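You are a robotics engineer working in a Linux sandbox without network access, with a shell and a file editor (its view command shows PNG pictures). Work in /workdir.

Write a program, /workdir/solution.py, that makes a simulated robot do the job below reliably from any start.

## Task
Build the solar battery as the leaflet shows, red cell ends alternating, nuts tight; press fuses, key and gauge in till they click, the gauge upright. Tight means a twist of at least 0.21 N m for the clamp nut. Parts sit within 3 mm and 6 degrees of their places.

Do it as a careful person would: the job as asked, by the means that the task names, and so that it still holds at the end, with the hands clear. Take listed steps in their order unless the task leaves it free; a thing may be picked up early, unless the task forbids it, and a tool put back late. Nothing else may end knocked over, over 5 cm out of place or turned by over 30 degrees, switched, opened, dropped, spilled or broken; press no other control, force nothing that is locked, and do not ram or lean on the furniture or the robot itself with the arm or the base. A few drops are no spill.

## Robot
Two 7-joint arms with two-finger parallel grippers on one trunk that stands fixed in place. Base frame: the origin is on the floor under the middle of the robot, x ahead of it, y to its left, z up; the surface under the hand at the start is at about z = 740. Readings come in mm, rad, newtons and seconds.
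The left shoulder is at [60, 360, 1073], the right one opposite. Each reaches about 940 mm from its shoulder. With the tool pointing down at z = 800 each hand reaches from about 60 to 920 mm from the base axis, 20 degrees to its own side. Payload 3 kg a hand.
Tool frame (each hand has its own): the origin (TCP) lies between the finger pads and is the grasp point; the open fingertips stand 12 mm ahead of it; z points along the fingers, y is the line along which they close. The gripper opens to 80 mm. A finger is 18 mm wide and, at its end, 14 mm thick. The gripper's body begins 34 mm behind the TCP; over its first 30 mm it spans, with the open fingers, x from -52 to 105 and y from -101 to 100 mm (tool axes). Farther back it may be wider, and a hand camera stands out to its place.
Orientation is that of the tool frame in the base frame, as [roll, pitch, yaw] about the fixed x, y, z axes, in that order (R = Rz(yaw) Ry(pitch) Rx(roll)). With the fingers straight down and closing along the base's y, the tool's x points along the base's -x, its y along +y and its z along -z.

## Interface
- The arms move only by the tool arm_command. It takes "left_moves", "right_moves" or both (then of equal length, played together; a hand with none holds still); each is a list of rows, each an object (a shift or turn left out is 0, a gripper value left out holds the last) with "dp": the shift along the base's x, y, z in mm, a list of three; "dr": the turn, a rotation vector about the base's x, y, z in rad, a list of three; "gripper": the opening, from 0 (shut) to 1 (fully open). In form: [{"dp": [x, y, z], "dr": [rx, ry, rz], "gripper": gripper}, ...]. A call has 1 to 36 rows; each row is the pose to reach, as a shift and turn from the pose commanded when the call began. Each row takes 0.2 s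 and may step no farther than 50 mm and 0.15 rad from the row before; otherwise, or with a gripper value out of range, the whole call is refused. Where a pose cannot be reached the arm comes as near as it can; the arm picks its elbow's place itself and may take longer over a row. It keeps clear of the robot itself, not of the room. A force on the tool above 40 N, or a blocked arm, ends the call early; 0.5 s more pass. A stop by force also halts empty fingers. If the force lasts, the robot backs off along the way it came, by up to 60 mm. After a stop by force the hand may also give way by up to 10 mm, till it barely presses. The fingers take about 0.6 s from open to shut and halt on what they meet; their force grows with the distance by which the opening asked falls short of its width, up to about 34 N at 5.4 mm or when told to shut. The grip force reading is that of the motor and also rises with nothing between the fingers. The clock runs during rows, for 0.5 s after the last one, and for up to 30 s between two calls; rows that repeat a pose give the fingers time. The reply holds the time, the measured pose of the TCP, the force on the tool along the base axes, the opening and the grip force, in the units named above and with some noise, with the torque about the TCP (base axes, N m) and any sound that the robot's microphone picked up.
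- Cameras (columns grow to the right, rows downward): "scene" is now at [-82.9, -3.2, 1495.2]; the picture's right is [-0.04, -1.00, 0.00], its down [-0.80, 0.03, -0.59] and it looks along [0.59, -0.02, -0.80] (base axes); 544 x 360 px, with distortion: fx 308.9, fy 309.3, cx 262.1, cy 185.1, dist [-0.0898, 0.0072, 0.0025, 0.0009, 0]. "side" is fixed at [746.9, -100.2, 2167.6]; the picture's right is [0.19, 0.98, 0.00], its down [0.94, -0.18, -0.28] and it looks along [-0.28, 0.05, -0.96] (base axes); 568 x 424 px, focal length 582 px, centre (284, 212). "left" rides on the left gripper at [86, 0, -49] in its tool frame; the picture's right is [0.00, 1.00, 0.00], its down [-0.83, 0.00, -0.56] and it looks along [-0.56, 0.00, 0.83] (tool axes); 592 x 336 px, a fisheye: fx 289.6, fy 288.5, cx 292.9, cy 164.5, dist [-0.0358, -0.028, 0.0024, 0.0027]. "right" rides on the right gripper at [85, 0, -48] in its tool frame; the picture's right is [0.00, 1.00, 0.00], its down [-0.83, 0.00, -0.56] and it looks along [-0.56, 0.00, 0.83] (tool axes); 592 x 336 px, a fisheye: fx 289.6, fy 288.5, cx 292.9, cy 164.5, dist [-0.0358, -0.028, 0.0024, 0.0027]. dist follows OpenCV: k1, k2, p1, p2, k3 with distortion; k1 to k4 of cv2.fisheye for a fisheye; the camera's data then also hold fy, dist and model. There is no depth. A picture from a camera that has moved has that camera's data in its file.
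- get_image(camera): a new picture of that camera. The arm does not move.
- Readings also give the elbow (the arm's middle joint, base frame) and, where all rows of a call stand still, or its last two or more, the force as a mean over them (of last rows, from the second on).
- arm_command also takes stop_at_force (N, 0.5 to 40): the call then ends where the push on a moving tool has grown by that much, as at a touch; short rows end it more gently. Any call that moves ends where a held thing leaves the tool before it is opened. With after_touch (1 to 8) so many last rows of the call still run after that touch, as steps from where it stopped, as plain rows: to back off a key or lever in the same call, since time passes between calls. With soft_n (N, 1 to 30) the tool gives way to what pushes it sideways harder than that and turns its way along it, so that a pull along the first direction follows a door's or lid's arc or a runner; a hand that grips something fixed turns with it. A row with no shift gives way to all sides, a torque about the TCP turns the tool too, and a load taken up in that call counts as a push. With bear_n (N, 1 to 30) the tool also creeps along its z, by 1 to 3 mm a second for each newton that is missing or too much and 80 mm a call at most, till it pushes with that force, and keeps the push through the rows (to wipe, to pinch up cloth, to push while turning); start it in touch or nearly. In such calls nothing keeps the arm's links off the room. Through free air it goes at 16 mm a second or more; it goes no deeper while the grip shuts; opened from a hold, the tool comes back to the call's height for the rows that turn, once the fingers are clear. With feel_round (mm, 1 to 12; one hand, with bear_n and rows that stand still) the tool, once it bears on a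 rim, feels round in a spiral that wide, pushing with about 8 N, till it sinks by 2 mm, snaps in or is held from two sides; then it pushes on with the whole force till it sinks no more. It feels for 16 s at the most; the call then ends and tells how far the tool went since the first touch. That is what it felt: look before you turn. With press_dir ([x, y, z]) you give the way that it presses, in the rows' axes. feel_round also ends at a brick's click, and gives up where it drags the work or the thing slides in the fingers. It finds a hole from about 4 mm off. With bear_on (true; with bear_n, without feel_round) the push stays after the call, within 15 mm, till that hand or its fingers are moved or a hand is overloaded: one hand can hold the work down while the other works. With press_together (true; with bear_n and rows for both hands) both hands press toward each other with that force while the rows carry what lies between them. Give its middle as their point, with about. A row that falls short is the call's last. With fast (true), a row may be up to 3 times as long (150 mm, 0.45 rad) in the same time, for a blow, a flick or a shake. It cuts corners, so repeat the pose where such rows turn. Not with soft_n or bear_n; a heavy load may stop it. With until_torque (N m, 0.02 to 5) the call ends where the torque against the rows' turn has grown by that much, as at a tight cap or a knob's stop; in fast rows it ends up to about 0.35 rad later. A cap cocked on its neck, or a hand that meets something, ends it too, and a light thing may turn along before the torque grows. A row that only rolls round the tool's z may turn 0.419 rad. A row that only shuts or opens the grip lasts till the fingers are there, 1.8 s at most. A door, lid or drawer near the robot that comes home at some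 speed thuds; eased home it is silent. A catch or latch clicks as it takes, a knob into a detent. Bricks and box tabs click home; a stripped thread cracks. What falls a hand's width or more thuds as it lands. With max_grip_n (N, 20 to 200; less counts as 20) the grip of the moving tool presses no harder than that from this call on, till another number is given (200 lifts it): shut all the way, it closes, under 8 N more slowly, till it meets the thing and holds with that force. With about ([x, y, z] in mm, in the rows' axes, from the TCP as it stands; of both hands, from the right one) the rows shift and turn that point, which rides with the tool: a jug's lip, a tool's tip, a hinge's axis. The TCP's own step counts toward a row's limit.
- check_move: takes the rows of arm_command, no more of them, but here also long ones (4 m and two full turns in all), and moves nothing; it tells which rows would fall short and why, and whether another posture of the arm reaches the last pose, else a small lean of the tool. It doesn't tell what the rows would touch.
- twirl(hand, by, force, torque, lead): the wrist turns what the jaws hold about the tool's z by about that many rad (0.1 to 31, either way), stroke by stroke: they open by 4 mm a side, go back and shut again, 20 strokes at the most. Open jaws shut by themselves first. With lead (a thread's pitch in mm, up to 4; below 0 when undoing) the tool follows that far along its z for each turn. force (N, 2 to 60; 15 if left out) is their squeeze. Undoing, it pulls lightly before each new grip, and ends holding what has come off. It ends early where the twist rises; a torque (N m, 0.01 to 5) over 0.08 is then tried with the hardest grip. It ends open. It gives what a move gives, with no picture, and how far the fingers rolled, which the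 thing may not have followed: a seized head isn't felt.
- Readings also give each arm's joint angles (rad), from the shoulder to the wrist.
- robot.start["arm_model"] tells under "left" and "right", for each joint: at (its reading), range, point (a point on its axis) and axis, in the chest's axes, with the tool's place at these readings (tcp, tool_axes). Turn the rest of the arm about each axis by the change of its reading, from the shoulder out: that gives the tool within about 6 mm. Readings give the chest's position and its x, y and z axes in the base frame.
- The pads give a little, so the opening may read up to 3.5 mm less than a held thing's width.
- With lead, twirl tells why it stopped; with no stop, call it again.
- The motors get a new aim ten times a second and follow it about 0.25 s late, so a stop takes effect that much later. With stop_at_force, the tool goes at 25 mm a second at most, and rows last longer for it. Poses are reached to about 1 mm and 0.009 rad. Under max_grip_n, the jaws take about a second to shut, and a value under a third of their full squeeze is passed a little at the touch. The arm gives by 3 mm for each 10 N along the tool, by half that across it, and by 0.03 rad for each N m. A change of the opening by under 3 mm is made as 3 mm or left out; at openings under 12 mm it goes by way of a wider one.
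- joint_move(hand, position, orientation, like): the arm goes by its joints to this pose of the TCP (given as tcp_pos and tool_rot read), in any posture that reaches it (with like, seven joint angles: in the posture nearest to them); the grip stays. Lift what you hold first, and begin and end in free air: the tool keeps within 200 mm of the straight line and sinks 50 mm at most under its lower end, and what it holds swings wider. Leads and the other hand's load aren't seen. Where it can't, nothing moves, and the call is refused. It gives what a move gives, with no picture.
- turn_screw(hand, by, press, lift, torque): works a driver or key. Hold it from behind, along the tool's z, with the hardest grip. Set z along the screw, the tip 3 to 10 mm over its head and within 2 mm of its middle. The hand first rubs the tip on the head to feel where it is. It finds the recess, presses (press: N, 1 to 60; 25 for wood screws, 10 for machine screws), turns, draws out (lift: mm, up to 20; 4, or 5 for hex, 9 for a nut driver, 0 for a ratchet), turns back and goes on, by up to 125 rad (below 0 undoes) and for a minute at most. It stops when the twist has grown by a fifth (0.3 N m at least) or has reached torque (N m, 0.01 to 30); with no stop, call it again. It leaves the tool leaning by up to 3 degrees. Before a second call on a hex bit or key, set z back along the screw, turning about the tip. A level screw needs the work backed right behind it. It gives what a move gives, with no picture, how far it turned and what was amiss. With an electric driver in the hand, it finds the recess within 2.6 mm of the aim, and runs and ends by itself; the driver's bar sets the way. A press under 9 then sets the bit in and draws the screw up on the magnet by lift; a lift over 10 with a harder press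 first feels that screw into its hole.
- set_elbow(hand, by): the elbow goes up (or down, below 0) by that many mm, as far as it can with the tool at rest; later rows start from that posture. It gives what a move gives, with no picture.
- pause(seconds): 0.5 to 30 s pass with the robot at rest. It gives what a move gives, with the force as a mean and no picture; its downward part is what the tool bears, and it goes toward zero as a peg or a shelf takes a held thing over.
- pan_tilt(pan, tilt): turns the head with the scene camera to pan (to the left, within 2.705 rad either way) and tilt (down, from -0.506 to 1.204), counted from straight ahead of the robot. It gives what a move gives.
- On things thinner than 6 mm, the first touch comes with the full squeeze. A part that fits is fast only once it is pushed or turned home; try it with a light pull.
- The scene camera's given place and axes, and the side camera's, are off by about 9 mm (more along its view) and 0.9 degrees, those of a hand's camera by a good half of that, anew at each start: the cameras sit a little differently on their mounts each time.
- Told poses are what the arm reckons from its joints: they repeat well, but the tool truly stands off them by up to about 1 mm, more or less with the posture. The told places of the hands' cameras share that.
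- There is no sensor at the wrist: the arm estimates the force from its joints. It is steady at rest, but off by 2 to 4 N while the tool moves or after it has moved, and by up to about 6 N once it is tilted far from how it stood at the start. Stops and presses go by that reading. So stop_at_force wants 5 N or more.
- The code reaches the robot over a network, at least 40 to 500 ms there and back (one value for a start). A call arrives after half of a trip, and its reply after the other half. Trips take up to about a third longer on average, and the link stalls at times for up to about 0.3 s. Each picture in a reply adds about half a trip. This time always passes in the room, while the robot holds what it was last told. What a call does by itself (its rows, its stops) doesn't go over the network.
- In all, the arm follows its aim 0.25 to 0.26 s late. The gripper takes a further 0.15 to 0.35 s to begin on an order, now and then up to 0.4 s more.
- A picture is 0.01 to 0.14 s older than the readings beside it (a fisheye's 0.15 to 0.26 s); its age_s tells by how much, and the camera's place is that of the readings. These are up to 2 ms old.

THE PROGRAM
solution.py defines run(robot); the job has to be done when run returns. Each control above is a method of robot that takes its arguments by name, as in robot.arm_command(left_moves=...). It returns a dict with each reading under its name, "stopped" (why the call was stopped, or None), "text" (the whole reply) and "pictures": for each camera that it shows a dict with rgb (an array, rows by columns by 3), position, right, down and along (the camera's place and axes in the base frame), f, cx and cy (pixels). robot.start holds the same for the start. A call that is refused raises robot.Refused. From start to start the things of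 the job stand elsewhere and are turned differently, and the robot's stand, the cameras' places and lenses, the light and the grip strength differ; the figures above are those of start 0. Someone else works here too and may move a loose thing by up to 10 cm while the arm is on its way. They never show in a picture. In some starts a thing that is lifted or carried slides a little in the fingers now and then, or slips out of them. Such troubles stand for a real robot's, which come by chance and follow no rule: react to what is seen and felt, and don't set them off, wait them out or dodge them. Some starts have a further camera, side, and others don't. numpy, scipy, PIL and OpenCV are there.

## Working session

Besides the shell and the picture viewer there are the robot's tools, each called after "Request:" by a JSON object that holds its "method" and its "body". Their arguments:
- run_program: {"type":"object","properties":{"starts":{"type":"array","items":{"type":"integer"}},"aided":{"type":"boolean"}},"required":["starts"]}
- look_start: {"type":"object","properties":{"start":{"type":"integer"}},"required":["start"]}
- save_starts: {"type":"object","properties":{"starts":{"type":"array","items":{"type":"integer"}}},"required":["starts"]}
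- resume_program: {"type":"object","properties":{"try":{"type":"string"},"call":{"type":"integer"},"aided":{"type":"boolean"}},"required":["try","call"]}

Start 0 reads:
time_s: 0.0
left_tcp_pos: [451.7, 332.0, 1073.0]
left_tool_rot: [3.142, 0.0, -3.141]
left_contact_force: [0.0, 0.0, 0.0]
left_torque: [0.0, 0.0, 0.0]
left_grip_width: 79.9
left_grip_force: 0.1
left_joint angles: [0.044, -0.478, 0.026, 2.548, 0.014, 1.072, 0.061]
left_elbow: [-12.1, 361.1, 1391.9]
right_tcp_pos: [526.3, -111.9, 1057.9]
right_tool_rot: [3.14, 0.0, 3.14]
right_contact_force: [0.0, 0.0, 0.0]
right_torque: [0.0, 0.0, 0.0]
right_grip_width: 79.9
right_grip_force: 0.0
right_joint angles: [0.372, -0.044, 0.115, 2.157, 0.007, 1.028, 0.485]
right_elbow: [120.1, -325.9, 1392.0]
chest position: [-0.1, 0.1, 1073.0]
chest axes: [[1.0, 0.0, 0.0], [0.0, 1.0, 0.0], [0.0, 0.0, 1.0]]
head pan, tilt: [-0.04, 0.934]
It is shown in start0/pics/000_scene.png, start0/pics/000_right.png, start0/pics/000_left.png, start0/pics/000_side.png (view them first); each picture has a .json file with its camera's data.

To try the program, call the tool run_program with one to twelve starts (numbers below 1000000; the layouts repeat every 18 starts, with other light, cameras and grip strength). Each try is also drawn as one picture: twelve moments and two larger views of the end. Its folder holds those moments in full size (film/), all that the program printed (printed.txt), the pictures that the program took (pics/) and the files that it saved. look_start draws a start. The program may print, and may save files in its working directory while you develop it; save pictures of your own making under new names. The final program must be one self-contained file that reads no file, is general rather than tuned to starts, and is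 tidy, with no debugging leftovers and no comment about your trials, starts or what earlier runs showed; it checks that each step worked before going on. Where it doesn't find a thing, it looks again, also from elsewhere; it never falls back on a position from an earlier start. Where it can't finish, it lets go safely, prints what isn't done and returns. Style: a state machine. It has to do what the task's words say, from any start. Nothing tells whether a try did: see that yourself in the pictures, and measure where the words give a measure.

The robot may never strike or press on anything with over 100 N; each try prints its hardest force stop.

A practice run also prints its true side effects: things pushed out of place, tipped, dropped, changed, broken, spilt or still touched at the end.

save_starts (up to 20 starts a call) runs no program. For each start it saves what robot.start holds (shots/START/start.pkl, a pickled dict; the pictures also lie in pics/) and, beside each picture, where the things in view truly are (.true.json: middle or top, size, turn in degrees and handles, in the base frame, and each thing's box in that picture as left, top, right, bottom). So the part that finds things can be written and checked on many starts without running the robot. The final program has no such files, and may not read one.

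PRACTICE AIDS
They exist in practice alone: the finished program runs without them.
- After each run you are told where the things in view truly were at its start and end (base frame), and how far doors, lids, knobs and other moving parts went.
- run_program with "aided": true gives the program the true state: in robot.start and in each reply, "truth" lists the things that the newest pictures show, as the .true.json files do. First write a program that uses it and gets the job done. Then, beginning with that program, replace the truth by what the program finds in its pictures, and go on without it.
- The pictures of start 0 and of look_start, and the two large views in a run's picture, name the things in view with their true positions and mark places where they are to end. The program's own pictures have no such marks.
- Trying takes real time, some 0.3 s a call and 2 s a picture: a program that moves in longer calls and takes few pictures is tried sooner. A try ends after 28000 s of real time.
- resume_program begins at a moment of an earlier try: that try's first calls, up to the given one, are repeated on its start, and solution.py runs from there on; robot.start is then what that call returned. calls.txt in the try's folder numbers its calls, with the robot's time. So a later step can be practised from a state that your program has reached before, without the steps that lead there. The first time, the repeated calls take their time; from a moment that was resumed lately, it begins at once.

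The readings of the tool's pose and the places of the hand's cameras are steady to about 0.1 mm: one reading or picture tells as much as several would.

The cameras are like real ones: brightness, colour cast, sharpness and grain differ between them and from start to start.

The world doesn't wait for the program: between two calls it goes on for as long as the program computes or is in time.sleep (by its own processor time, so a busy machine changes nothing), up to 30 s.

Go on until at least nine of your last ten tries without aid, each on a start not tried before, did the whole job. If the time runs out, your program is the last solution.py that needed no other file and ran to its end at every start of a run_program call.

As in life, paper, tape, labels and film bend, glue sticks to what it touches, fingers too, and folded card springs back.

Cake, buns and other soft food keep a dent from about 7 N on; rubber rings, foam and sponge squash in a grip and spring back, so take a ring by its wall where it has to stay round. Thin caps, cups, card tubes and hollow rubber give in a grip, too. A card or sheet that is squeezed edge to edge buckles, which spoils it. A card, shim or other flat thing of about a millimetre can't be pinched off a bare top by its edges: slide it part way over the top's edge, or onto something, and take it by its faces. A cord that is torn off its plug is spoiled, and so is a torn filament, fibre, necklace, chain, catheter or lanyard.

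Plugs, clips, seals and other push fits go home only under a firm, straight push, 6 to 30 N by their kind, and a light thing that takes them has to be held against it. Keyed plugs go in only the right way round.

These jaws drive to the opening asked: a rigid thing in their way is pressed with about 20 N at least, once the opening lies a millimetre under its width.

```bash
cd /workdir; ls -laR . | head -50; for f in start0/pics/*.json; do echo $f; cat $f; echo; done; nproc; free -g; python3 -c "import cv2,scipy,numpy,sys;print(cv2.__version__,scipy.__version__,numpy.__version__,sys.version)"
```

```text
.:
total 16
drwxr-xr-x  4 agent agent 4096 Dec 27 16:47 .
drwxr-xr-x 22 root  root  4096 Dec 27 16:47 ..
drwxr-xr-x  2 agent agent 4096 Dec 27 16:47 pics
drwxr-xr-x  3 agent agent 4096 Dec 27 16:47 start0

./pics:
total 8
drwxr-xr-x 2 agent agent 4096 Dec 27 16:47 .
drwxr-xr-x 4 agent agent 4096 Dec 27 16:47 ..

./start0:
total 12
drwxr-xr-x 3 agent agent 4096 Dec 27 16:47 .
drwxr-xr-x 4 agent agent 4096 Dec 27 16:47 ..
drwxr-xr-x 2 agent agent 4096 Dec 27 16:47 pics

./start0/pics:
total 1376
drwxr-xr-x 2 agent agent   4096 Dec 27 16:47 .
drwxr-xr-x 3 agent agent   4096 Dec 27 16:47 ..
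-rw-r--r-- 1 agent agent    267 Jan  1  1970 000_left.json
-rw-r--r-- 1 agent agent 267543 Jan  1  1970 000_left.png
-rw-r--r-- 1 agent agent    271 Jan  1  1970 000_right.json
-rw-r--r-- 1 agent agent 335079 Jan  1  1970 000_right.png
-rw-r--r-- 1 agent agent    273 Jan  1  1970 000_scene.json
-rw-r--r-- 1 agent agent 337459 Jan  1  1970 000_scene.png
-rw-r--r-- 1 agent agent    194 Jan  1  1970 000_side.json
-rw-r--r-- 1 agent agent 437023 Jan  1  1970 000_side.png
start0/pics/000_left.json
{"position": [365.7, 331.8, 1121.5], "right": [0.0005, 1.0, 0.0001], "down": [0.827, -0.0005, 0.5622], "along": [0.5622, -0.0003, -0.827], "f": 289.6, "cx": 292.9, "cy": 164.5, "fy": 288.5, "dist": [-0.0358, -0.028, 0.0024, 0.0027], "model": "fisheye", "age_s": 0.25}
start0/pics/000_right.json
{"position": [441.7, -112.5, 1104.7], "right": [0.0018, 1.0, 0.0009], "down": [0.8266, -0.0021, 0.5627], "along": [0.5627, -0.0001, -0.8266], "f": 289.6, "cx": 292.9, "cy": 164.5, "fy": 288.5, "dist": [-0.0358, -0.028, 0.0024, 0.0027], "model": "fisheye", "age_s": 0.201}
start0/pics/000_scene.json
{"position": [-82.9, -3.2, 1495.2], "right": [-0.0401, -0.9992, 0.0], "down": [-0.8034, 0.0322, -0.5946], "along": [0.5941, -0.0238, -0.804], "f": 308.9, "cx": 262.1, "cy": 185.1, "fy": 309.3, "dist": [-0.0898, 0.0072, 0.0025, 0.0009, 0], "model": "radial", "age_s": 0.102}
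start0/pics/000_side.json
{"position": [746.9, -100.2, 2167.6], "right": [0.1851, 0.9827, 0.0], "down": [0.9431, -0.1777, -0.281], "along": [-0.2762, 0.052, -0.9597], "f": 582.5, "cx": 284.0, "cy": 212.0, "age_s": 0.106}
2
               total        used        free      shared  buff/cache   available
Mem:               3           0           3           0           0           3
Swap:              0           0           0
4.12.0 1.16.1 2.3.5 3.13.15 (main, Aug  5 2026, 12:25:43) [GCC 15.3.0]
```

View /workdir/start0/pics/000_scene.png

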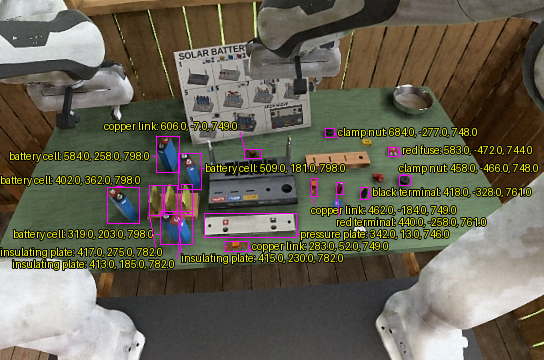

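View /workdir/start0/pics/000_right.png

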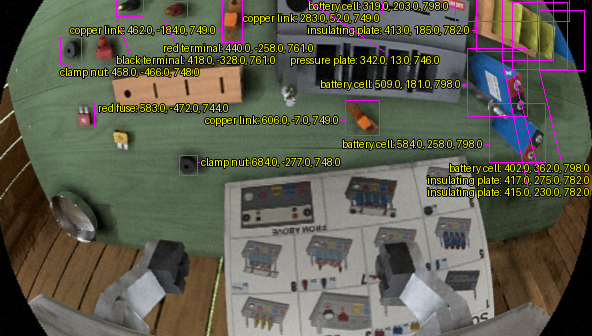

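View /workdir/start0/pics/000_left.png

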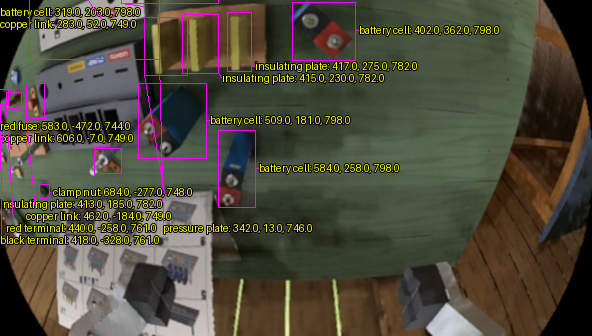

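View /workdir/start0/pics/000_side.png

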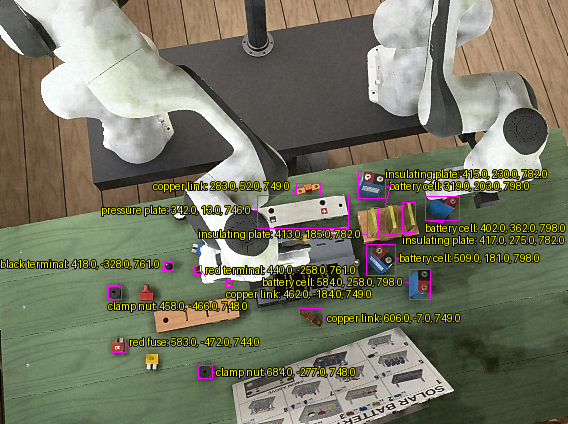

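Request:
{"method": "save_starts", "body": {"starts": [0,1,2,3,4,5,6,7,8,9,10,11,12,13,14,15,16,17]}}

```text
shots/0: start.pkl, pics/000_scene.true.json, pics/000_right.true.json, pics/000_left.true.json, pics/000_side.true.json
shots/1: start.pkl, pics/000_scene.true.json, pics/000_right.true.json, pics/000_left.true.json, pics/000_side.true.json
shots/2: start.pkl, pics/000_scene.true.json, pics/000_right.true.json, pics/000_left.true.json, pics/000_side.true.json
shots/3: start.pkl, pics/000_scene.true.json, pics/000_right.true.json, pics/000_left.true.json, pics/000_side.true.json
shots/4: start.pkl, pics/000_scene.true.json, pics/000_right.true.json, pics/000_left.true.json, pics/000_side.true.json
shots/5: start.pkl, pics/000_scene.true.json, pics/000_right.true.json, pics/000_left.true.json, pics/000_side.true.json
shots/6: start.pkl, pics/000_scene.true.json, pics/000_right.true.json, pics/000_left.true.json, pics/000_side.true.json
shots/7: start.pkl, pics/000_scene.true.json, pics/000_right.true.json, pics/000_left.true.json, pics/000_side.true.json
shots/8: start.pkl, pics/000_scene.true.json, pics/000_right.true.json, pics/000_left.true.json, pics/000_side.true.json
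shots/9: start.pkl, pics/000_scene.true.json, pics/000_right.true.json, pics/000_left.true.json, pics/000_side.true.json
shots/10: start.pkl, pics/000_scene.true.json, pics/000_right.true.json, pics/000_left.true.json, pics/000_side.true.json
shots/11: start.pkl, pics/000_scene.true.json, pics/000_right.true.json, pics/000_left.true.json, pics/000_side.true.json
shots/12: start.pkl, pics/000_scene.true.json, pics/000_right.true.json, pics/000_left.true.json, pics/000_side.true.json
shots/13: start.pkl, pics/000_scene.true.json, pics/000_right.true.json, pics/000_left.true.json, pics/000_side.true.json
shots/14: start.pkl, pics/000_scene.true.json, pics/000_right.true.json, pics/000_left.true.json, pics/000_side.true.json
shots/15: start.pkl, pics/000_scene.true.json, pics/000_right.true.json, pics/000_left.true.json, pics/000_side.true.json
shots/16: start.pkl, pics/000_scene.true.json, pics/000_right.true.json, pics/000_left.true.json, pics/000_side.true.json
shots/17: start.pkl, pics/000_scene.true.json, pics/000_right.true.json, pics/000_left.true.json, pics/000_side.true.json
```

```bash
cd /workdir; ls -R shots/0; for f in shots/0/pics/*.true.json; do echo $f; cat $f; echo; done; python3 -c "
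import pickle
s=pickle.load(open('shots/0/start.pkl','rb'))
for k,v in s.items():
    if k=='pictures':
        for c,p in v.items(): print(c,{a:(b if a!='rgb' else b.shape) for a,b in p.items()})
    else: print(k,repr(v))
"
```

```text
shots/0:
pics
start.pkl

shots/0/pics:
000_left.json
000_left.png
000_left.true.json
000_right.json
000_right.png
000_right.true.json
000_scene.json
000_scene.png
000_scene.true.json
000_side.json
000_side.png
000_side.true.json
shots/0/pics/000_left.true.json
{"time_s": 0.0, "things": [{"name": "battery cell", "centre": [319.0, 203.0, 798.0], "size": [27.0, 52.0, 117.0], "yaw": -23.0, "tilt": 0, "foot_top_z": [740.0, 857.0], "box": [121, -66, 218, 3]}, {"name": "battery cell", "centre": [402.0, 362.0, 798.0], "size": [27.0, 52.0, 117.0], "yaw": 139.0, "tilt": 0, "foot_top_z": [740.0, 857.0], "box": [292, 2, 355, 60]}, {"name": "battery cell", "centre": [584.0, 258.0, 798.0], "size": [27.0, 52.0, 117.0], "yaw": 74.0, "tilt": 0, "foot_top_z": [740.0, 857.0], "box": [218, 130, 255, 207]}, {"name": "battery cell", "centre": [509.0, 181.0, 798.0], "size": [27.0, 52.0, 117.0], "yaw": -58.0, "tilt": 0, "foot_top_z": [740.0, 857.0], "box": [138, 83, 206, 158]}, {"name": "insulating plate", "centre": [417.0, 275.0, 782.0], "size": [8.0, 58.0, 75.0], "yaw": -92.0, "tilt": 0, "foot_top_z": [745.0, 820.0], "box": [227, 12, 251, 71]}, {"name": "copper link", "centre": [606.0, -7.0, 749.0], "size": [62.0, 15.0, 19.0], "yaw": -133.0, "tilt": 0, "foot_top_z": [740.0, 759.0], "box": [94, 148, 121, 173]}, {"name": "insulating plate", "centre": [415.0, 230.0, 782.0], "size": [8.0, 58.0, 75.0], "yaw": -92.0, "tilt": 0, "foot_top_z": [745.0, 820.0], "box": [182, 14, 218, 73]}, {"name": "copper link", "centre": [283.0, 52.0, 749.0], "size": [62.0, 15.0, 19.0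], "yaw": 96.0, "tilt": 0, "foot_top_z": [740.0, 759.0], "box": [82, -38, 121, -8]}, {"name": "insulating plate", "centre": [413.0, 185.0, 782.0], "size": [8.0, 58.0, 75.0], "yaw": -92.0, "tilt": 0, "foot_top_z": [745.0, 820.0], "box": [144, 17, 187, 75]}, {"name": "copper link", "centre": [462.0, -184.0, 749.0], "size": [62.0, 15.0, 19.0], "yaw": -8.0, "tilt": 0, "foot_top_z": [740.0, 759.0], "box": [26, 83, 44, 118]}, {"name": "red terminal", "centre": [440.0, -258.0, 761.0], "size": [18.0, 18.0, 43.0], "yaw": -73.0, "tilt": 0, "foot_top_z": [740.0, 783.0], "box": [6, 92, 21, 108]}, {"name": "black terminal", "centre": [418.0, -328.0, 761.0], "size": [18.0, 18.0, 43.0], "yaw": -132.0, "tilt": 0, "foot_top_z": [740.0, 783.0], "box": [-5, 89, 8, 104]}, {"name": "pressure plate", "centre": [342.0, 13.0, 746.0], "size": [248.0, 54.0, 12.0], "yaw": -91.0, "tilt": 0, "foot_top_z": [740.0, 752.0], "box": [29, -25, 159, 59]}, {"name": "clamp nut", "centre": [458.0, -466.0, 748.0], "size": [30.0, 30.0, 17.0], "yaw": 126.0, "tilt": 0, "foot_top_z": [740.0, 757.0]}, {"name": "clamp nut", "centre": [684.0, -277.0, 748.0], "size": [30.0, 30.0, 17.0], "yaw": -178.0, "tilt": 0, "foot_top_z": [740.0, 757.0], "box": [39, 184, 49, 198]}, {"name": "red fuse", "centre": [583.0, -472.0, 744.0], "size": [29.0, 9.0, 34.0], "yaw": 82.0, "tilt": 90, "foot_top_z": [740.0, 749.0], "box": [-1, 151, 7, 163]}]}
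shots/0/pics/000_right.true.json
{"time_s": 0.0, "things": [{"name": "battery cell", "centre": [319.0, 203.0, 798.0], "size": [27.0, 52.0, 117.0], "yaw": -23.0, "tilt": 0, "foot_top_z": [740.0, 857.0], "box": [455, -89, 569, 21]}, {"name": "battery cell", "centre": [402.0, 362.0, 798.0], "size": [27.0, 52.0, 117.0], "yaw": 139.0, "tilt": 0, "foot_top_z": [740.0, 857.0], "box": [539, 10, 584, 70]}, {"name": "battery cell", "centre": [584.0, 258.0, 798.0], "size": [27.0, 52.0, 117.0], "yaw": 74.0, "tilt": 0, "foot_top_z": [740.0, 857.0], "box": [489, 103, 545, 162]}, {"name": "battery cell", "centre": [509.0, 181.0, 798.0], "size": [27.0, 52.0, 117.0], "yaw": -58.0, "tilt": 0, "foot_top_z": [740.0, 857.0], "box": [467, 48, 527, 116]}, {"name": "insulating plate", "centre": [417.0, 275.0, 782.0], "size": [8.0, 58.0, 75.0], "yaw": -92.0, "tilt": 0, "foot_top_z": [745.0, 820.0], "box": [512, 2, 567, 69]}, {"name": "copper link", "centre": [606.0, -7.0, 749.0], "size": [62.0, 15.0, 19.0], "yaw": -133.0, "tilt": 0, "foot_top_z": [740.0, 759.0], "box": [345, 100, 379, 135]}, {"name": "insulating plate", "centre": [415.0, 230.0, 782.0], "size": [8.0, 58.0, 75.0], "yaw": -92.0, "tilt": 0, "foot_top_z": [745.0, 820.0], "box": [502, -4, 553, 60]}, {"name": "copper link", "centre": [283.0, 52.0, 749.0], "size": [62.0, 15.0, 19.0], "yaw": 96.0, "tilt": 0, "foot_top_z": [740.0, 759.0], "box": [386, -100, 439, -72]}, {"name": "insulating plate", "centre": [413.0, 185.0, 782.0], "size": [8.0, 58.0, 75.0], "yaw": -92.0, "tilt": 0, "foot_top_z": [745.0, 820.0], "box": [476, -16, 537, 51]}, {"name": "copper link", "centre": [462.0, -184.0, 749.0], "size": [62.0, 15.0, 19.0], "yaw": -8.0, "tilt": 0, "foot_top_z": [740.0, 759.0], "box": [222, -5, 242, 42]}, {"name": "red terminal", "centre":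 [440.0, -258.0, 761.0], "size": [18.0, 18.0, 43.0], "yaw": -73.0, "tilt": 0, "foot_top_z": [740.0, 783.0], "box": [163, 1, 187, 19]}, {"name": "black terminal", "centre": [418.0, -328.0, 761.0], "size": [18.0, 18.0, 43.0], "yaw": -132.0, "tilt": 0, "foot_top_z": [740.0, 783.0], "box": [116, -4, 143, 16]}, {"name": "pressure plate", "centre": [342.0, 13.0, 746.0], "size": [248.0, 54.0, 12.0], "yaw": -91.0, "tilt": 0, "foot_top_z": [740.0, 752.0], "box": [290, -87, 486, -12]}, {"name": "clamp nut", "centre": [458.0, -466.0, 748.0], "size": [30.0, 30.0, 17.0], "yaw": 126.0, "tilt": 0, "foot_top_z": [740.0, 757.0], "box": [60, 37, 81, 63]}, {"name": "clamp nut", "centre": [684.0, -277.0, 748.0], "size": [30.0, 30.0, 17.0], "yaw": -178.0, "tilt": 0, "foot_top_z": [740.0, 757.0], "box": [179, 155, 197, 175]}, {"name": "red fuse", "centre": [583.0, -472.0, 744.0], "size": [29.0, 9.0, 34.0], "yaw": 82.0, "tilt": 90, "foot_top_z": [740.0, 749.0], "box": [77, 103, 94, 127]}]}
shots/0/pics/000_scene.true.json
{"time_s": 0.0, "things": [{"name": "battery cell", "centre": [319.0, 203.0, 798.0], "size": [27.0, 52.0, 117.0], "yaw": -23.0, "tilt": 0, "foot_top_z": [740.0, 857.0], "box": [160, 211, 192, 244]}, {"name": "battery cell", "centre": [402.0, 362.0, 798.0], "size": [27.0, 52.0, 117.0], "yaw": 139.0, "tilt": 0, "foot_top_z": [740.0, 857.0], "box": [107, 187, 139, 223]}, {"name": "battery cell", "centre": [584.0, 258.0, 798.0], "size": [27.0, 52.0, 117.0], "yaw": 74.0, "tilt": 0, "foot_top_z": [740.0, 857.0], "box": [156, 136, 179, 172]}, {"name": "battery cell", "centre": [509.0, 181.0, 798.0], "size": [27.0, 52.0, 117.0], "yaw": -58.0, "tilt": 0, "foot_top_z": [740.0, 857.0], "box": [178, 153, 201, 189]}, {"name": "insulating plate", "centre": [417.0, 275.0, 782.0], "size": [8.0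, 58.0, 75.0], "yaw": -92.0, "tilt": 0, "foot_top_z": [745.0, 820.0], "box": [149, 185, 162, 215]}, {"name": "copper link", "centre": [606.0, -7.0, 749.0], "size": [62.0, 15.0, 19.0], "yaw": -133.0, "tilt": 0, "foot_top_z": [740.0, 759.0], "box": [244, 149, 261, 158]}, {"name": "insulating plate", "centre": [415.0, 230.0, 782.0], "size": [8.0, 58.0, 75.0], "yaw": -92.0, "tilt": 0, "foot_top_z": [745.0, 820.0], "box": [164, 185, 177, 214]}, {"name": "copper link", "centre": [283.0, 52.0, 749.0], "size": [62.0, 15.0, 19.0], "yaw": 96.0, "tilt": 0, "foot_top_z": [740.0, 759.0], "box": [224, 241, 248, 251]}, {"name": "insulating plate", "centre": [413.0, 185.0, 782.0], "size": [8.0, 58.0, 75.0], "yaw": -92.0, "tilt": 0, "foot_top_z": [745.0, 820.0], "box": [181, 184, 192, 214]}, {"name": "copper link", "centre": [462.0, -184.0, 749.0], "size": [62.0, 15.0, 19.0], "yaw": -8.0, "tilt": 0, "foot_top_z": [740.0, 759.0], "box": [311, 178, 317, 196]}, {"name": "red terminal", "centre": [440.0, -258.0, 761.0], "size": [18.0, 18.0, 43.0], "yaw": -73.0, "tilt": 0, "foot_top_z": [740.0, 783.0], "box": [336, 182, 343, 194]}, {"name": "black terminal", "centre": [418.0, -328.0, 761.0], "size": [18.0, 18.0, 43.0], "yaw": -132.0, "tilt": 0, "foot_top_z": [740.0, 783.0], "box": [360, 187, 368, 199]}, {"name": "pressure plate", "centre": [342.0, 13.0, 746.0], "size": [248.0, 54.0, 12.0], "yaw": -91.0, "tilt": 0, "foot_top_z": [740.0, 752.0], "box": [204, 213, 296, 237]}, {"name": "clamp nut", "centre": [458.0, -466.0, 748.0], "size": [30.0, 30.0, 17.0], "yaw": 126.0, "tilt": 0, "foot_top_z": [740.0, 757.0], "box": [399, 175, 410, 185]}, {"name": "clamp nut", "centre": [684.0, -277.0, 748.0], "size": [30.0, 30.0, 17.0], "yaw": -178.0, "tilt": 0, "foot_top_z": [740.0, 757.0], "box": [325, 128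, 334, 137]}, {"name": "red fuse", "centre": [583.0, -472.0, 744.0], "size": [29.0, 9.0, 34.0], "yaw": 82.0, "tilt": 90, "foot_top_z": [740.0, 749.0], "box": [388, 147, 398, 156]}]}
shots/0/pics/000_side.true.json
{"time_s": 0.0, "things": [{"name": "battery cell", "centre": [319.0, 203.0, 798.0], "size": [27.0, 52.0, 117.0], "yaw": -23.0, "tilt": 0, "foot_top_z": [740.0, 857.0], "box": [358, 171, 385, 198]}, {"name": "battery cell", "centre": [402.0, 362.0, 798.0], "size": [27.0, 52.0, 117.0], "yaw": 139.0, "tilt": 0, "foot_top_z": [740.0, 857.0], "box": [425, 196, 459, 220]}, {"name": "battery cell", "centre": [584.0, 258.0, 798.0], "size": [27.0, 52.0, 117.0], "yaw": 74.0, "tilt": 0, "foot_top_z": [740.0, 857.0], "box": [409, 269, 430, 299]}, {"name": "battery cell", "centre": [509.0, 181.0, 798.0], "size": [27.0, 52.0, 117.0], "yaw": -58.0, "tilt": 0, "foot_top_z": [740.0, 857.0], "box": [366, 244, 395, 275]}, {"name": "insulating plate", "centre": [417.0, 275.0, 782.0], "size": [8.0, 58.0, 75.0], "yaw": -92.0, "tilt": 0, "foot_top_z": [745.0, 820.0], "box": [402, 202, 415, 232]}, {"name": "copper link", "centre": [606.0, -7.0, 749.0], "size": [62.0, 15.0, 19.0], "yaw": -133.0, "tilt": 0, "foot_top_z": [740.0, 759.0], "box": [299, 308, 323, 327]}, {"name": "insulating plate", "centre": [415.0, 230.0, 782.0], "size": [8.0, 58.0, 75.0], "yaw": -92.0, "tilt": 0, "foot_top_z": [745.0, 820.0], "box": [385, 205, 397, 234]}, {"name": "copper link", "centre": [283.0, 52.0, 749.0], "size": [62.0, 15.0, 19.0], "yaw": 96.0, "tilt": 0, "foot_top_z": [740.0, 759.0], "box": [296, 183, 320, 195]}, {"name": "insulating plate", "centre": [413.0, 185.0, 782.0], "size": [8.0, 58.0, 75.0], "yaw": -92.0, "tilt": 0, "foot_top_z": [745.0, 820.0], "box": [367, 207, 378, 237]}, {"name": "copper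 link", "centre": [462.0, -184.0, 749.0], "size": [62.0, 15.0, 19.0], "yaw": -8.0, "tilt": 0, "foot_top_z": [740.0, 759.0], "box": [226, 280, 233, 286]}, {"name": "red terminal", "centre": [440.0, -258.0, 761.0], "size": [18.0, 18.0, 43.0], "yaw": -73.0, "tilt": 0, "foot_top_z": [740.0, 783.0], "box": [194, 265, 201, 274]}, {"name": "black terminal", "centre": [418.0, -328.0, 761.0], "size": [18.0, 18.0, 43.0], "yaw": -132.0, "tilt": 0, "foot_top_z": [740.0, 783.0], "box": [164, 262, 173, 270]}, {"name": "pressure plate", "centre": [342.0, 13.0, 746.0], "size": [248.0, 54.0, 12.0], "yaw": -91.0, "tilt": 0, "foot_top_z": [740.0, 752.0], "box": [257, 195, 348, 228]}, {"name": "clamp nut", "centre": [458.0, -466.0, 748.0], "size": [30.0, 30.0, 17.0], "yaw": 126.0, "tilt": 0, "foot_top_z": [740.0, 757.0], "box": [108, 286, 121, 299]}, {"name": "clamp nut", "centre": [684.0, -277.0, 748.0], "size": [30.0, 30.0, 17.0], "yaw": -178.0, "tilt": 0, "foot_top_z": [740.0, 757.0], "box": [198, 365, 212, 378]}, {"name": "red fuse", "centre": [583.0, -472.0, 744.0], "size": [29.0, 9.0, 34.0], "yaw": 82.0, "tilt": 90, "foot_top_z": [740.0, 749.0], "box": [111, 337, 125, 352]}]}
stopped None
text 'time_s: 0.0\nleft_tcp_pos: [451.7, 332.0, 1073.0]\nleft_tool_rot: [3.142, 0.0, -3.141]\nleft_contact_force: [0.0, 0.0, 0.0]\nleft_torque: [0.0, 0.0, 0.0]\nleft_grip_width: 79.9\nleft_grip_force: 0.1\nleft_joint angles: [0.044, -0.478, 0.026, 2.548, 0.014, 1.072, 0.061]\nleft_elbow: [-12.1, 361.1, 1391.9]\nright_tcp_pos: [526.3, -111.9, 1057.9]\nright_tool_rot: [3.14, 0.0, 3.14]\nright_contact_force: [0.0, 0.0, 0.0]\nright_torque: [0.0, 0.0, 0.0]\nright_grip_width: 79.9\nright_grip_force: 0.0\nright_joint angles: [0.372, -0.044, 0.115, 2.157, 0.007, 1.028, 0.485]\nright_elbow: [120.1, -325.9, 1392.0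]\nchest position: [-0.1, 0.1, 1073.0]\nchest axes: [[1.0, 0.0, 0.0], [0.0, 1.0, 0.0], [0.0, 0.0, 1.0]]\nhead pan, tilt: [-0.04, 0.934]'
time_s 0.0
left_tcp_pos [451.7, 332.0, 1073.0]
left_tool_rot [3.142, 0.0, -3.141]
left_contact_force [0.0, 0.0, 0.0]
left_torque [0.0, 0.0, 0.0]
left_grip_width 79.9
left_grip_force 0.1
left_joint angles [0.044, -0.478, 0.026, 2.548, 0.014, 1.072, 0.061]
left_elbow [-12.1, 361.1, 1391.9]
right_tcp_pos [526.3, -111.9, 1057.9]
right_tool_rot [3.14, 0.0, 3.14]
right_contact_force [0.0, 0.0, 0.0]
right_torque [0.0, 0.0, 0.0]
right_grip_width 79.9
right_grip_force 0.0
right_joint angles [0.372, -0.044, 0.115, 2.157, 0.007, 1.028, 0.485]
right_elbow [120.1, -325.9, 1392.0]
chest position [-0.1, 0.1, 1073.0]
chest axes [[1.0, 0.0, 0.0], [0.0, 1.0, 0.0], [0.0, 0.0, 1.0]]
head pan, tilt [-0.04, 0.934]
scene {'position': array([ -82.9,   -3.2, 1495.2]), 'right': array([-0.0401, -0.9992,  0.    ]), 'down': array([-0.8034,  0.0322, -0.5946]), 'along': array([ 0.5941, -0.0238, -0.804 ]), 'f': 308.9, 'cx': 262.1, 'cy': 185.1, 'fy': 309.3, 'dist': array([-0.0898,  0.0072,  0.0025,  0.0009,  0.    ]), 'model': 'radial', 'age_s': 0.102, 'rgb': (360, 544, 3)}
right {'position': array([ 441.7, -112.5, 1104.7]), 'right': array([1.8e-03, 1.0e+00, 9.0e-04]), 'down': array([ 0.8266, -0.0021,  0.5627]), 'along': array([ 5.627e-01, -1.000e-04, -8.266e-01]), 'f': 289.6, 'cx': 292.9, 'cy': 164.5, 'fy': 288.5, 'dist': array([-0.0358, -0.028 ,  0.0024,  0.0027]), 'model': 'fisheye', 'age_s': 0.201, 'rgb': (336, 592, 3)}
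left {'position': array([ 365.7,  331.8, 1121.5]), 'right': array([5.e-04, 1.e+00, 1.e-04]), 'down': array([ 8.270e-01, -5.000e-04,  5.622e-01]), 'along': array([ 5.622e-01, -3.000e-04, -8.270e-01]), 'f': 289.6, 'cx': 292.9, 'cy': 164.5, 'fy': 288.5, 'dist': array([-0.0358, -0.028 ,  0.0024,  0.0027]), 'model': 'fisheye', 'age_s': 0.25, 'rgb': (336, 592, 3)}
side {'position': array([ 746.9, -100.2, 2167.6]), 'right': array([0.1851, 0.9827, 0.    ]), 'down': array([ 0.9431, -0.1777, -0.281 ]), 'along': array([-0.2762,  0.052 , -0.9597]), 'f': 582.5, 'cx': 284.0, 'cy': 212.0, 'age_s': 0.106, 'rgb': (424, 568, 3)}
arm_model {'left': {'at': [0.04416, -0.47822, 0.02566, 2.54853, 0.01361, 1.07146, 0.06056], 'range': [[-2.86234, 2.86234], [-1.72788, 1.72788], [-2.86234, 2.86234], [0.10472, 3.03687], [-2.86234, 2.86234], [-0.57596, 3.12414], [-3.64774, 2.07694]], 'point': [[60.0, 360.0, 0.0], [60.0, 360.0, 0.0], [-85.3, 366.4, 280.6], [-12.2, 361.1, 318.5], [363.6, 337.2, 207.0], [363.6, 337.2, 207.0], [451.4, 331.9, 100.0]], 'axis': [[0.0, 0.0, -1.0], [0.0441, 0.999, 0.0], [0.4597, -0.0203, -0.8878], [0.0669, 0.9977, 0.0118], [-0.8762, 0.0531, 0.479], [0.0604, 0.9982, -0.0001], [0.0002, 0.0001, 1.0]], 'slides': [False, False, False, False, False, False, False], 'tcp': [451.4, 331.8, 0.0], 'tool_axes': [[-1.0, -0.0001, 0.0002], [-0.0001, 1.0, -0.0001], [-0.0002, -0.0001, -1.0]]}, 'right': {'at': [0.37141, -0.04433, 0.11589, 2.15705, 0.00663, 1.02782, 0.48485], 'range': [[-2.86234, 2.86234], [-1.72788, 1.72788], [-2.86234, 2.86234], [0.10472, 3.03687], [-2.86234, 2.86234], [-0.57596, 3.12414], [-3.64774, 2.07694]], 'point': [[60.0, -360.0, 0.0], [60.0, -360.0, 0.0], [46.9, -365.1, 315.7], [119.8, -326.5, 319.3], [448.3, -153.2, 191.9], [448.3, -153.2, 191.9], [526.3, -112.1, 84.9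]], 'axis': [[0.0, 0.0, 1.0], [-0.3629, 0.9318, 0.0], [-0.0414, -0.0161, 0.999], [-0.4681, 0.8837, -0.0051], [0.7582, 0.3987, -0.516], [-0.4651, 0.8853, 0.0006], [0.0005, 0.001, -1.0]], 'slides': [False, False, False, False, False, False, False], 'tcp': [526.4, -112.0, -15.1], 'tool_axes': [[-1.0, 0.0011, -0.0005], [0.0011, 1.0, 0.001], [0.0005, 0.001, -1.0]]}}
```

```bash
cd /workdir; mkdir -p tmp; cat > up.py <<'E'
import sys,cv2
# up.py src scale [x0 y0 x1 y1] -> tmp/v.png
src=sys.argv[1]; s=float(sys.argv[2]); im=cv2.imread(src)
out='tmp/v.png'
a=sys.argv[3:]
if a and not a[-1].lstrip('-').isdigit(): out=a.pop()
if a:
    x0,y0,x1,y1=map(int,a); im=im[y0:y1,x0:x1]
cv2.imwrite(out,cv2.resize(im,None,fx=s,fy=s,interpolation=cv2.INTER_CUBIC))
E
python3 up.py shots/0/pics/000_scene.png 4 80 30 450 280 tmp/a.png; python3 up.py shots/0/pics/000_right.png 2.6 tmp/b.png;  python3 up.py shots/0/pics/000_side.png 3.5 80 150 500 424 tmp/c.png
```

```text
(no output)
```

View /workdir/tmp/a.png

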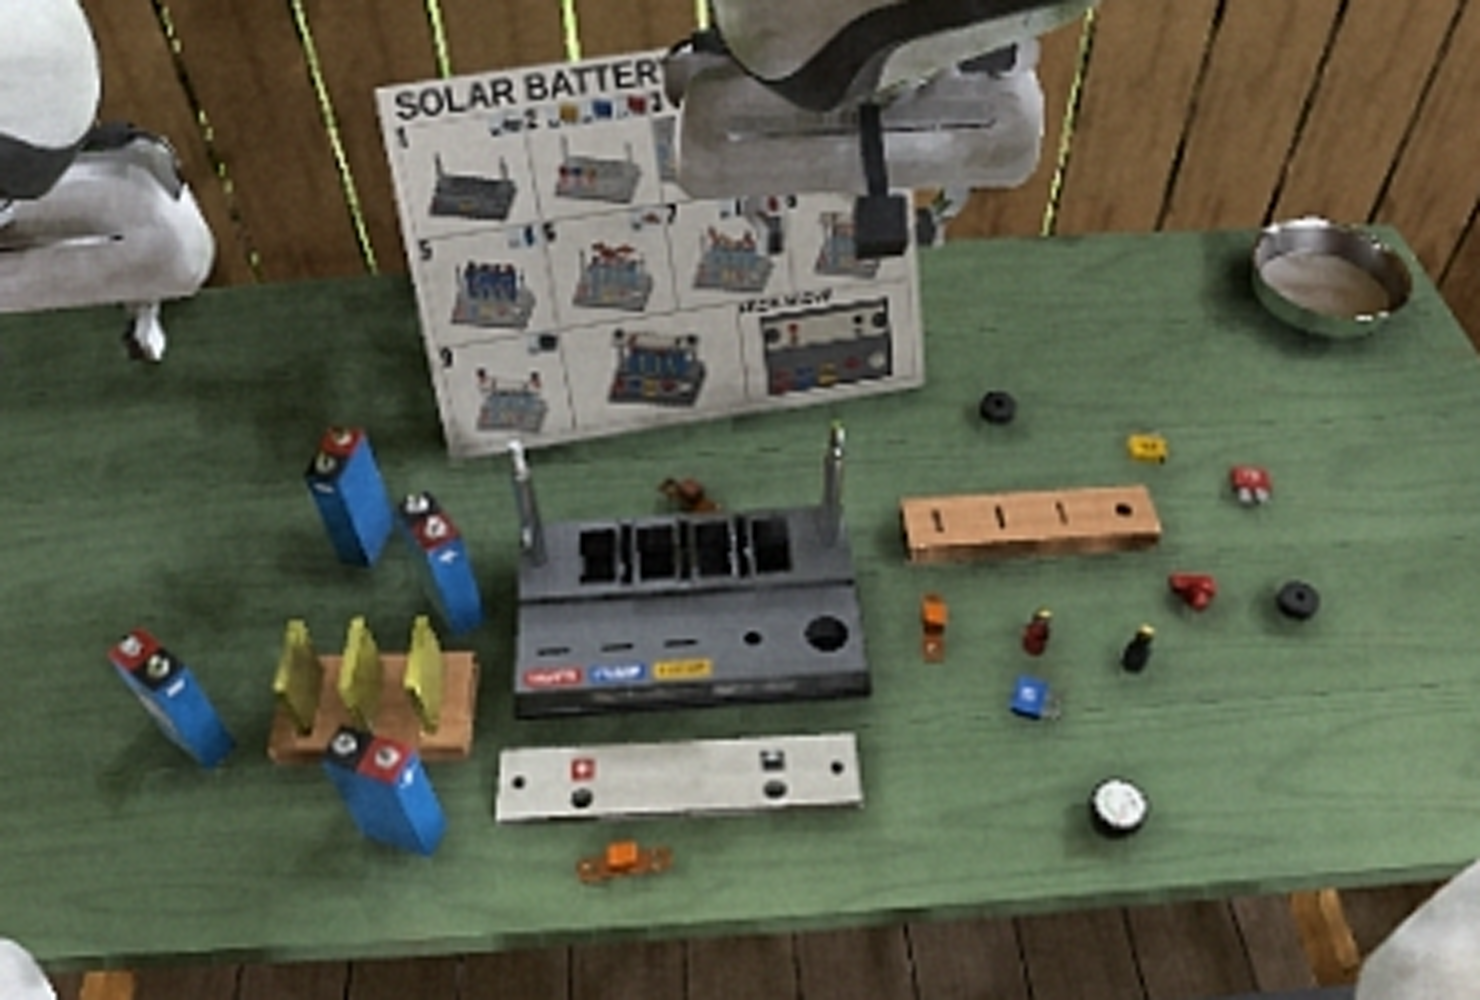

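View /workdir/tmp/b.png

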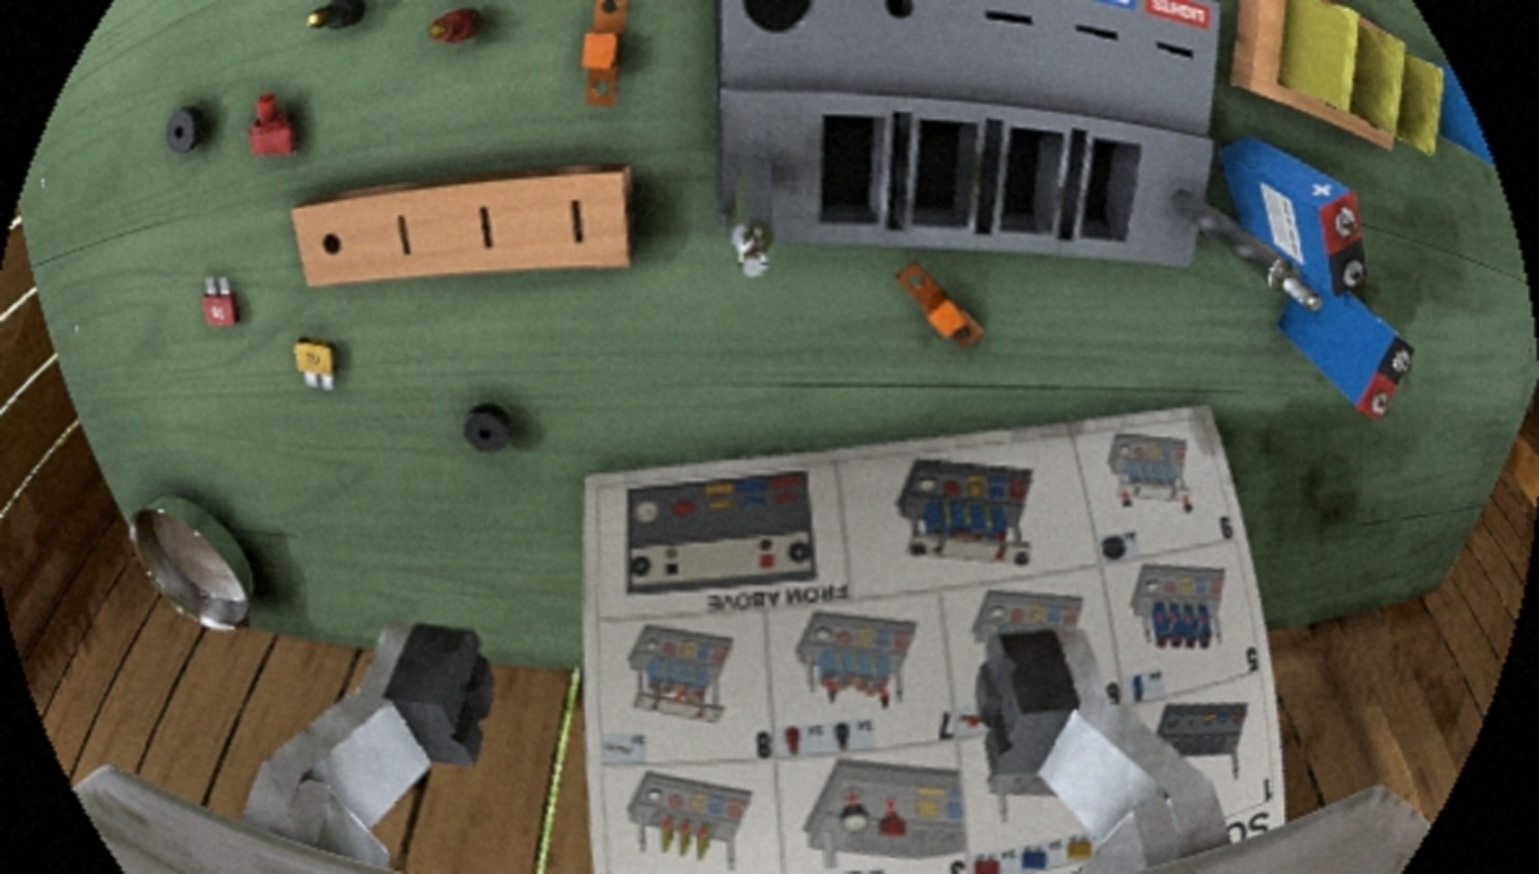

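View /workdir/tmp/c.png

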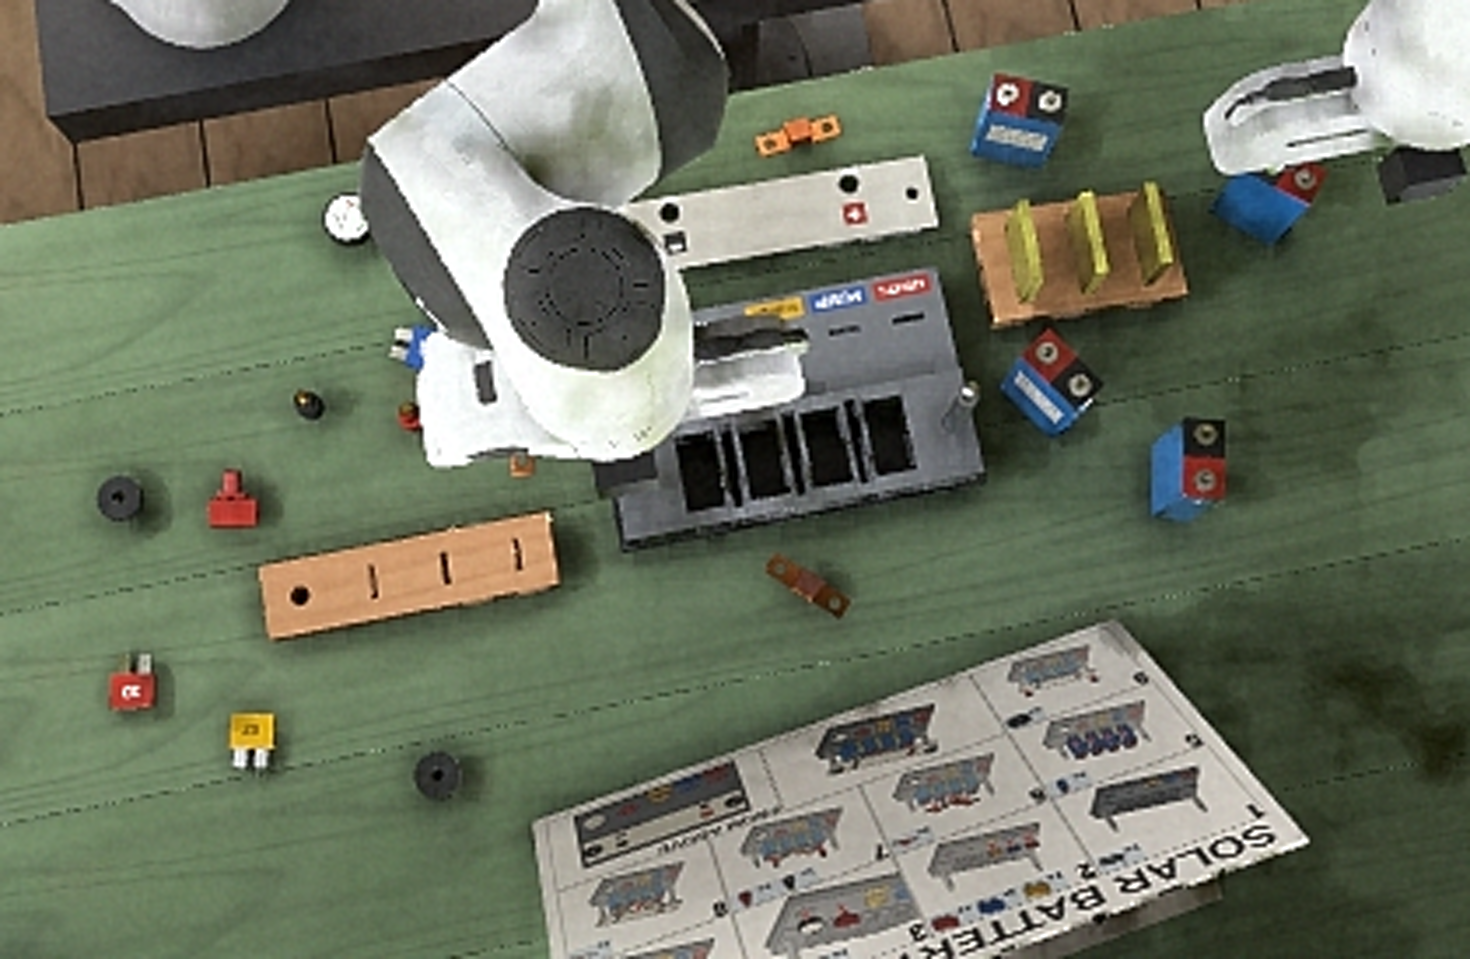

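```bash
cd /workdir; python3 - <<'E'
import cv2,numpy as np,pickle
for k in range(3):
    ims=[]
    for i in range(k*6,k*6+6):
        im=cv2.imread(f'shots/{i}/pics/000_scene.png')
        h,w=im.shape[:2]
        im=cv2.resize(im,(816,540),interpolation=cv2.INTER_CUBIC)
        cv2.putText(im,f'{i} {w}x{h}',(5,20),0,0.7,(0,255,255),2)
        ims.append(im)
    cv2.imwrite(f'tmp/m{k}.png',np.vstack([np.hstack(ims[j:j+2]) for j in (0,2,4)]))
for i in range(18):
    s=pickle.load(open(f'shots/{i}/start.pkl','rb'))
    print(i,list(s['pictures']) if 'pictures' in s else None,s['left_tcp_pos'],s['right_tcp_pos'],s['left_tool_rot'],s['right_tool_rot'],s['head pan, tilt'],s['chest position'])
E
```

```text
0 ['scene', 'right', 'left', 'side'] [451.7, 332.0, 1073.0] [526.3, -111.9, 1057.9] [3.142, 0.0, -3.141] [3.14, 0.0, 3.14] [-0.04, 0.934] [-0.1, 0.1, 1073.0]
1 ['scene', 'right', 'left', 'side'] [494.3, 485.2, 1083.3] [408.6, -40.0, 1046.0] [-3.141, 0.0, 3.14] [3.142, 0.0, -3.142] [-0.051, 0.862] [0.0, 0.1, 1072.9]
2 ['scene', 'right', 'left', 'side'] [621.9, 302.9, 1070.9] [505.2, -158.7, 1047.9] [-3.141, 0.0, -3.141] [-3.141, 0.0, 3.142] [-0.028, 0.881] [0.0, 0.1, 1073.0]
3 ['scene', 'right', 'left', 'side'] [494.1, 490.8, 1032.5] [407.6, -41.2, 1089.4] [3.141, -0.002, 3.14] [-3.142, 0.0, -3.14] [0.208, 0.892] [-0.1, -0.0, 1073.0]
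4 ['scene', 'right', 'left', 'side'] [423.3, 428.9, 989.7] [590.0, 18.2, 1083.0] [3.141, 0.002, -3.14] [3.142, 0.0, -3.141] [0.094, 0.866] [-0.2, 0.0, 1073.1]
5 ['scene', 'right', 'left', 'side'] [435.3, 530.7, 1081.5] [483.6, -39.4, 1000.9] [3.141, -0.004, -3.138] [3.141, 0.0, -3.141] [0.145, 0.922] [-0.1, 0.1, 1072.9]
6 ['scene', 'right', 'left', 'side'] [554.9, 298.8, 1036.9] [545.6, -185.8, 1075.0] [3.142, 0.0, -3.141] [3.141, 0.0, -3.141] [-0.126, 0.894] [0.1, 0.1, 1072.9]
7 ['scene', 'right', 'left', 'side'] [479.0, 333.3, 1033.0] [547.8, -165.2, 991.9] [-3.142, 0.0, -3.141] [-3.142, 0.0, 3.14] [0.024, 0.93] [0.1, -0.1, 1073.0]
8 ['scene', 'right', 'left', 'side'] [426.0, 519.2, 1024.1] [408.4, -42.0, 1075.8] [-3.142, -0.002, 3.142] [-3.141, 0.0, -3.142] [0.061, 0.892] [0.1, 0.0, 1072.8]
9 ['scene', 'right', 'left', 'side'] [543.5, 274.6, 992.9] [522.9, -164.5, 1074.6] [-3.141, 0.0, -3.142] [3.142, 0.0, 3.14] [-0.073, 0.92] [-0.1, -0.2, 1073.0]
10 ['scene', 'right', 'left', 'side'] [392.5, 429.0, 1040.3] [546.8, 33.1, 1014.5] [3.14, -0.004, 3.14] [3.141, 0.0, 3.141] [0.108, 0.876] [0.1, -0.0, 1073.1]
11 ['scene', 'right', 'left', 'side'] [423.0, 450.9, 1091.4] [532.9, 5.1, 1015.8] [-3.142, -0.002, 3.141] [-3.142, 0.0, -3.141] [0.227, 0.935] [-0.0, -0.2, 1073.0]
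12 ['scene', 'right', 'left', 'side'] [578.5, 304.4, 1081.2] [520.7, -169.9, 1000.9] [3.141, -0.002, 3.141] [3.141, 0.0, 3.141] [-0.07, 0.876] [0.1, -0.1, 1072.9]
13 ['scene', 'right', 'left', 'side'] [541.7, 379.8, 1074.1] [408.5, -43.5, 1075.0] [3.141, 0.0, -3.141] [-3.142, 0.0, -3.141] [0.016, 0.932] [0.1, 0.2, 1072.9]
14 ['scene', 'right', 'left', 'side'] [517.6, 436.5, 1010.8] [483.3, -41.3, 1024.8] [-3.14, 0.005, -3.141] [3.141, 0.002, -3.142] [0.171, 0.89] [0.0, -0.0, 1073.1]
15 ['scene', 'right', 'left', 'side'] [448.0, 343.4, 1087.6] [504.2, -114.0, 1070.0] [-3.141, 0.002, -3.142] [3.142, 0.002, -3.141] [-0.066, 0.949] [-0.1, 0.1, 1073.0]
16 ['scene', 'right', 'left', 'side'] [477.4, 499.7, 1097.9] [587.7, -9.0, 1072.6] [3.142, 0.0, 3.141] [-3.14, 0.0, 3.142] [0.038, 0.812] [-0.2, 0.3, 1073.1]
17 ['scene', 'right', 'left', 'side'] [493.4, 495.8, 1076.7] [408.1, -45.9, 1048.3] [-3.141, 0.0, -3.142] [-3.141, 0.0, 3.142] [0.072, 0.913] [-0.2, -0.1, 1073.0]
```

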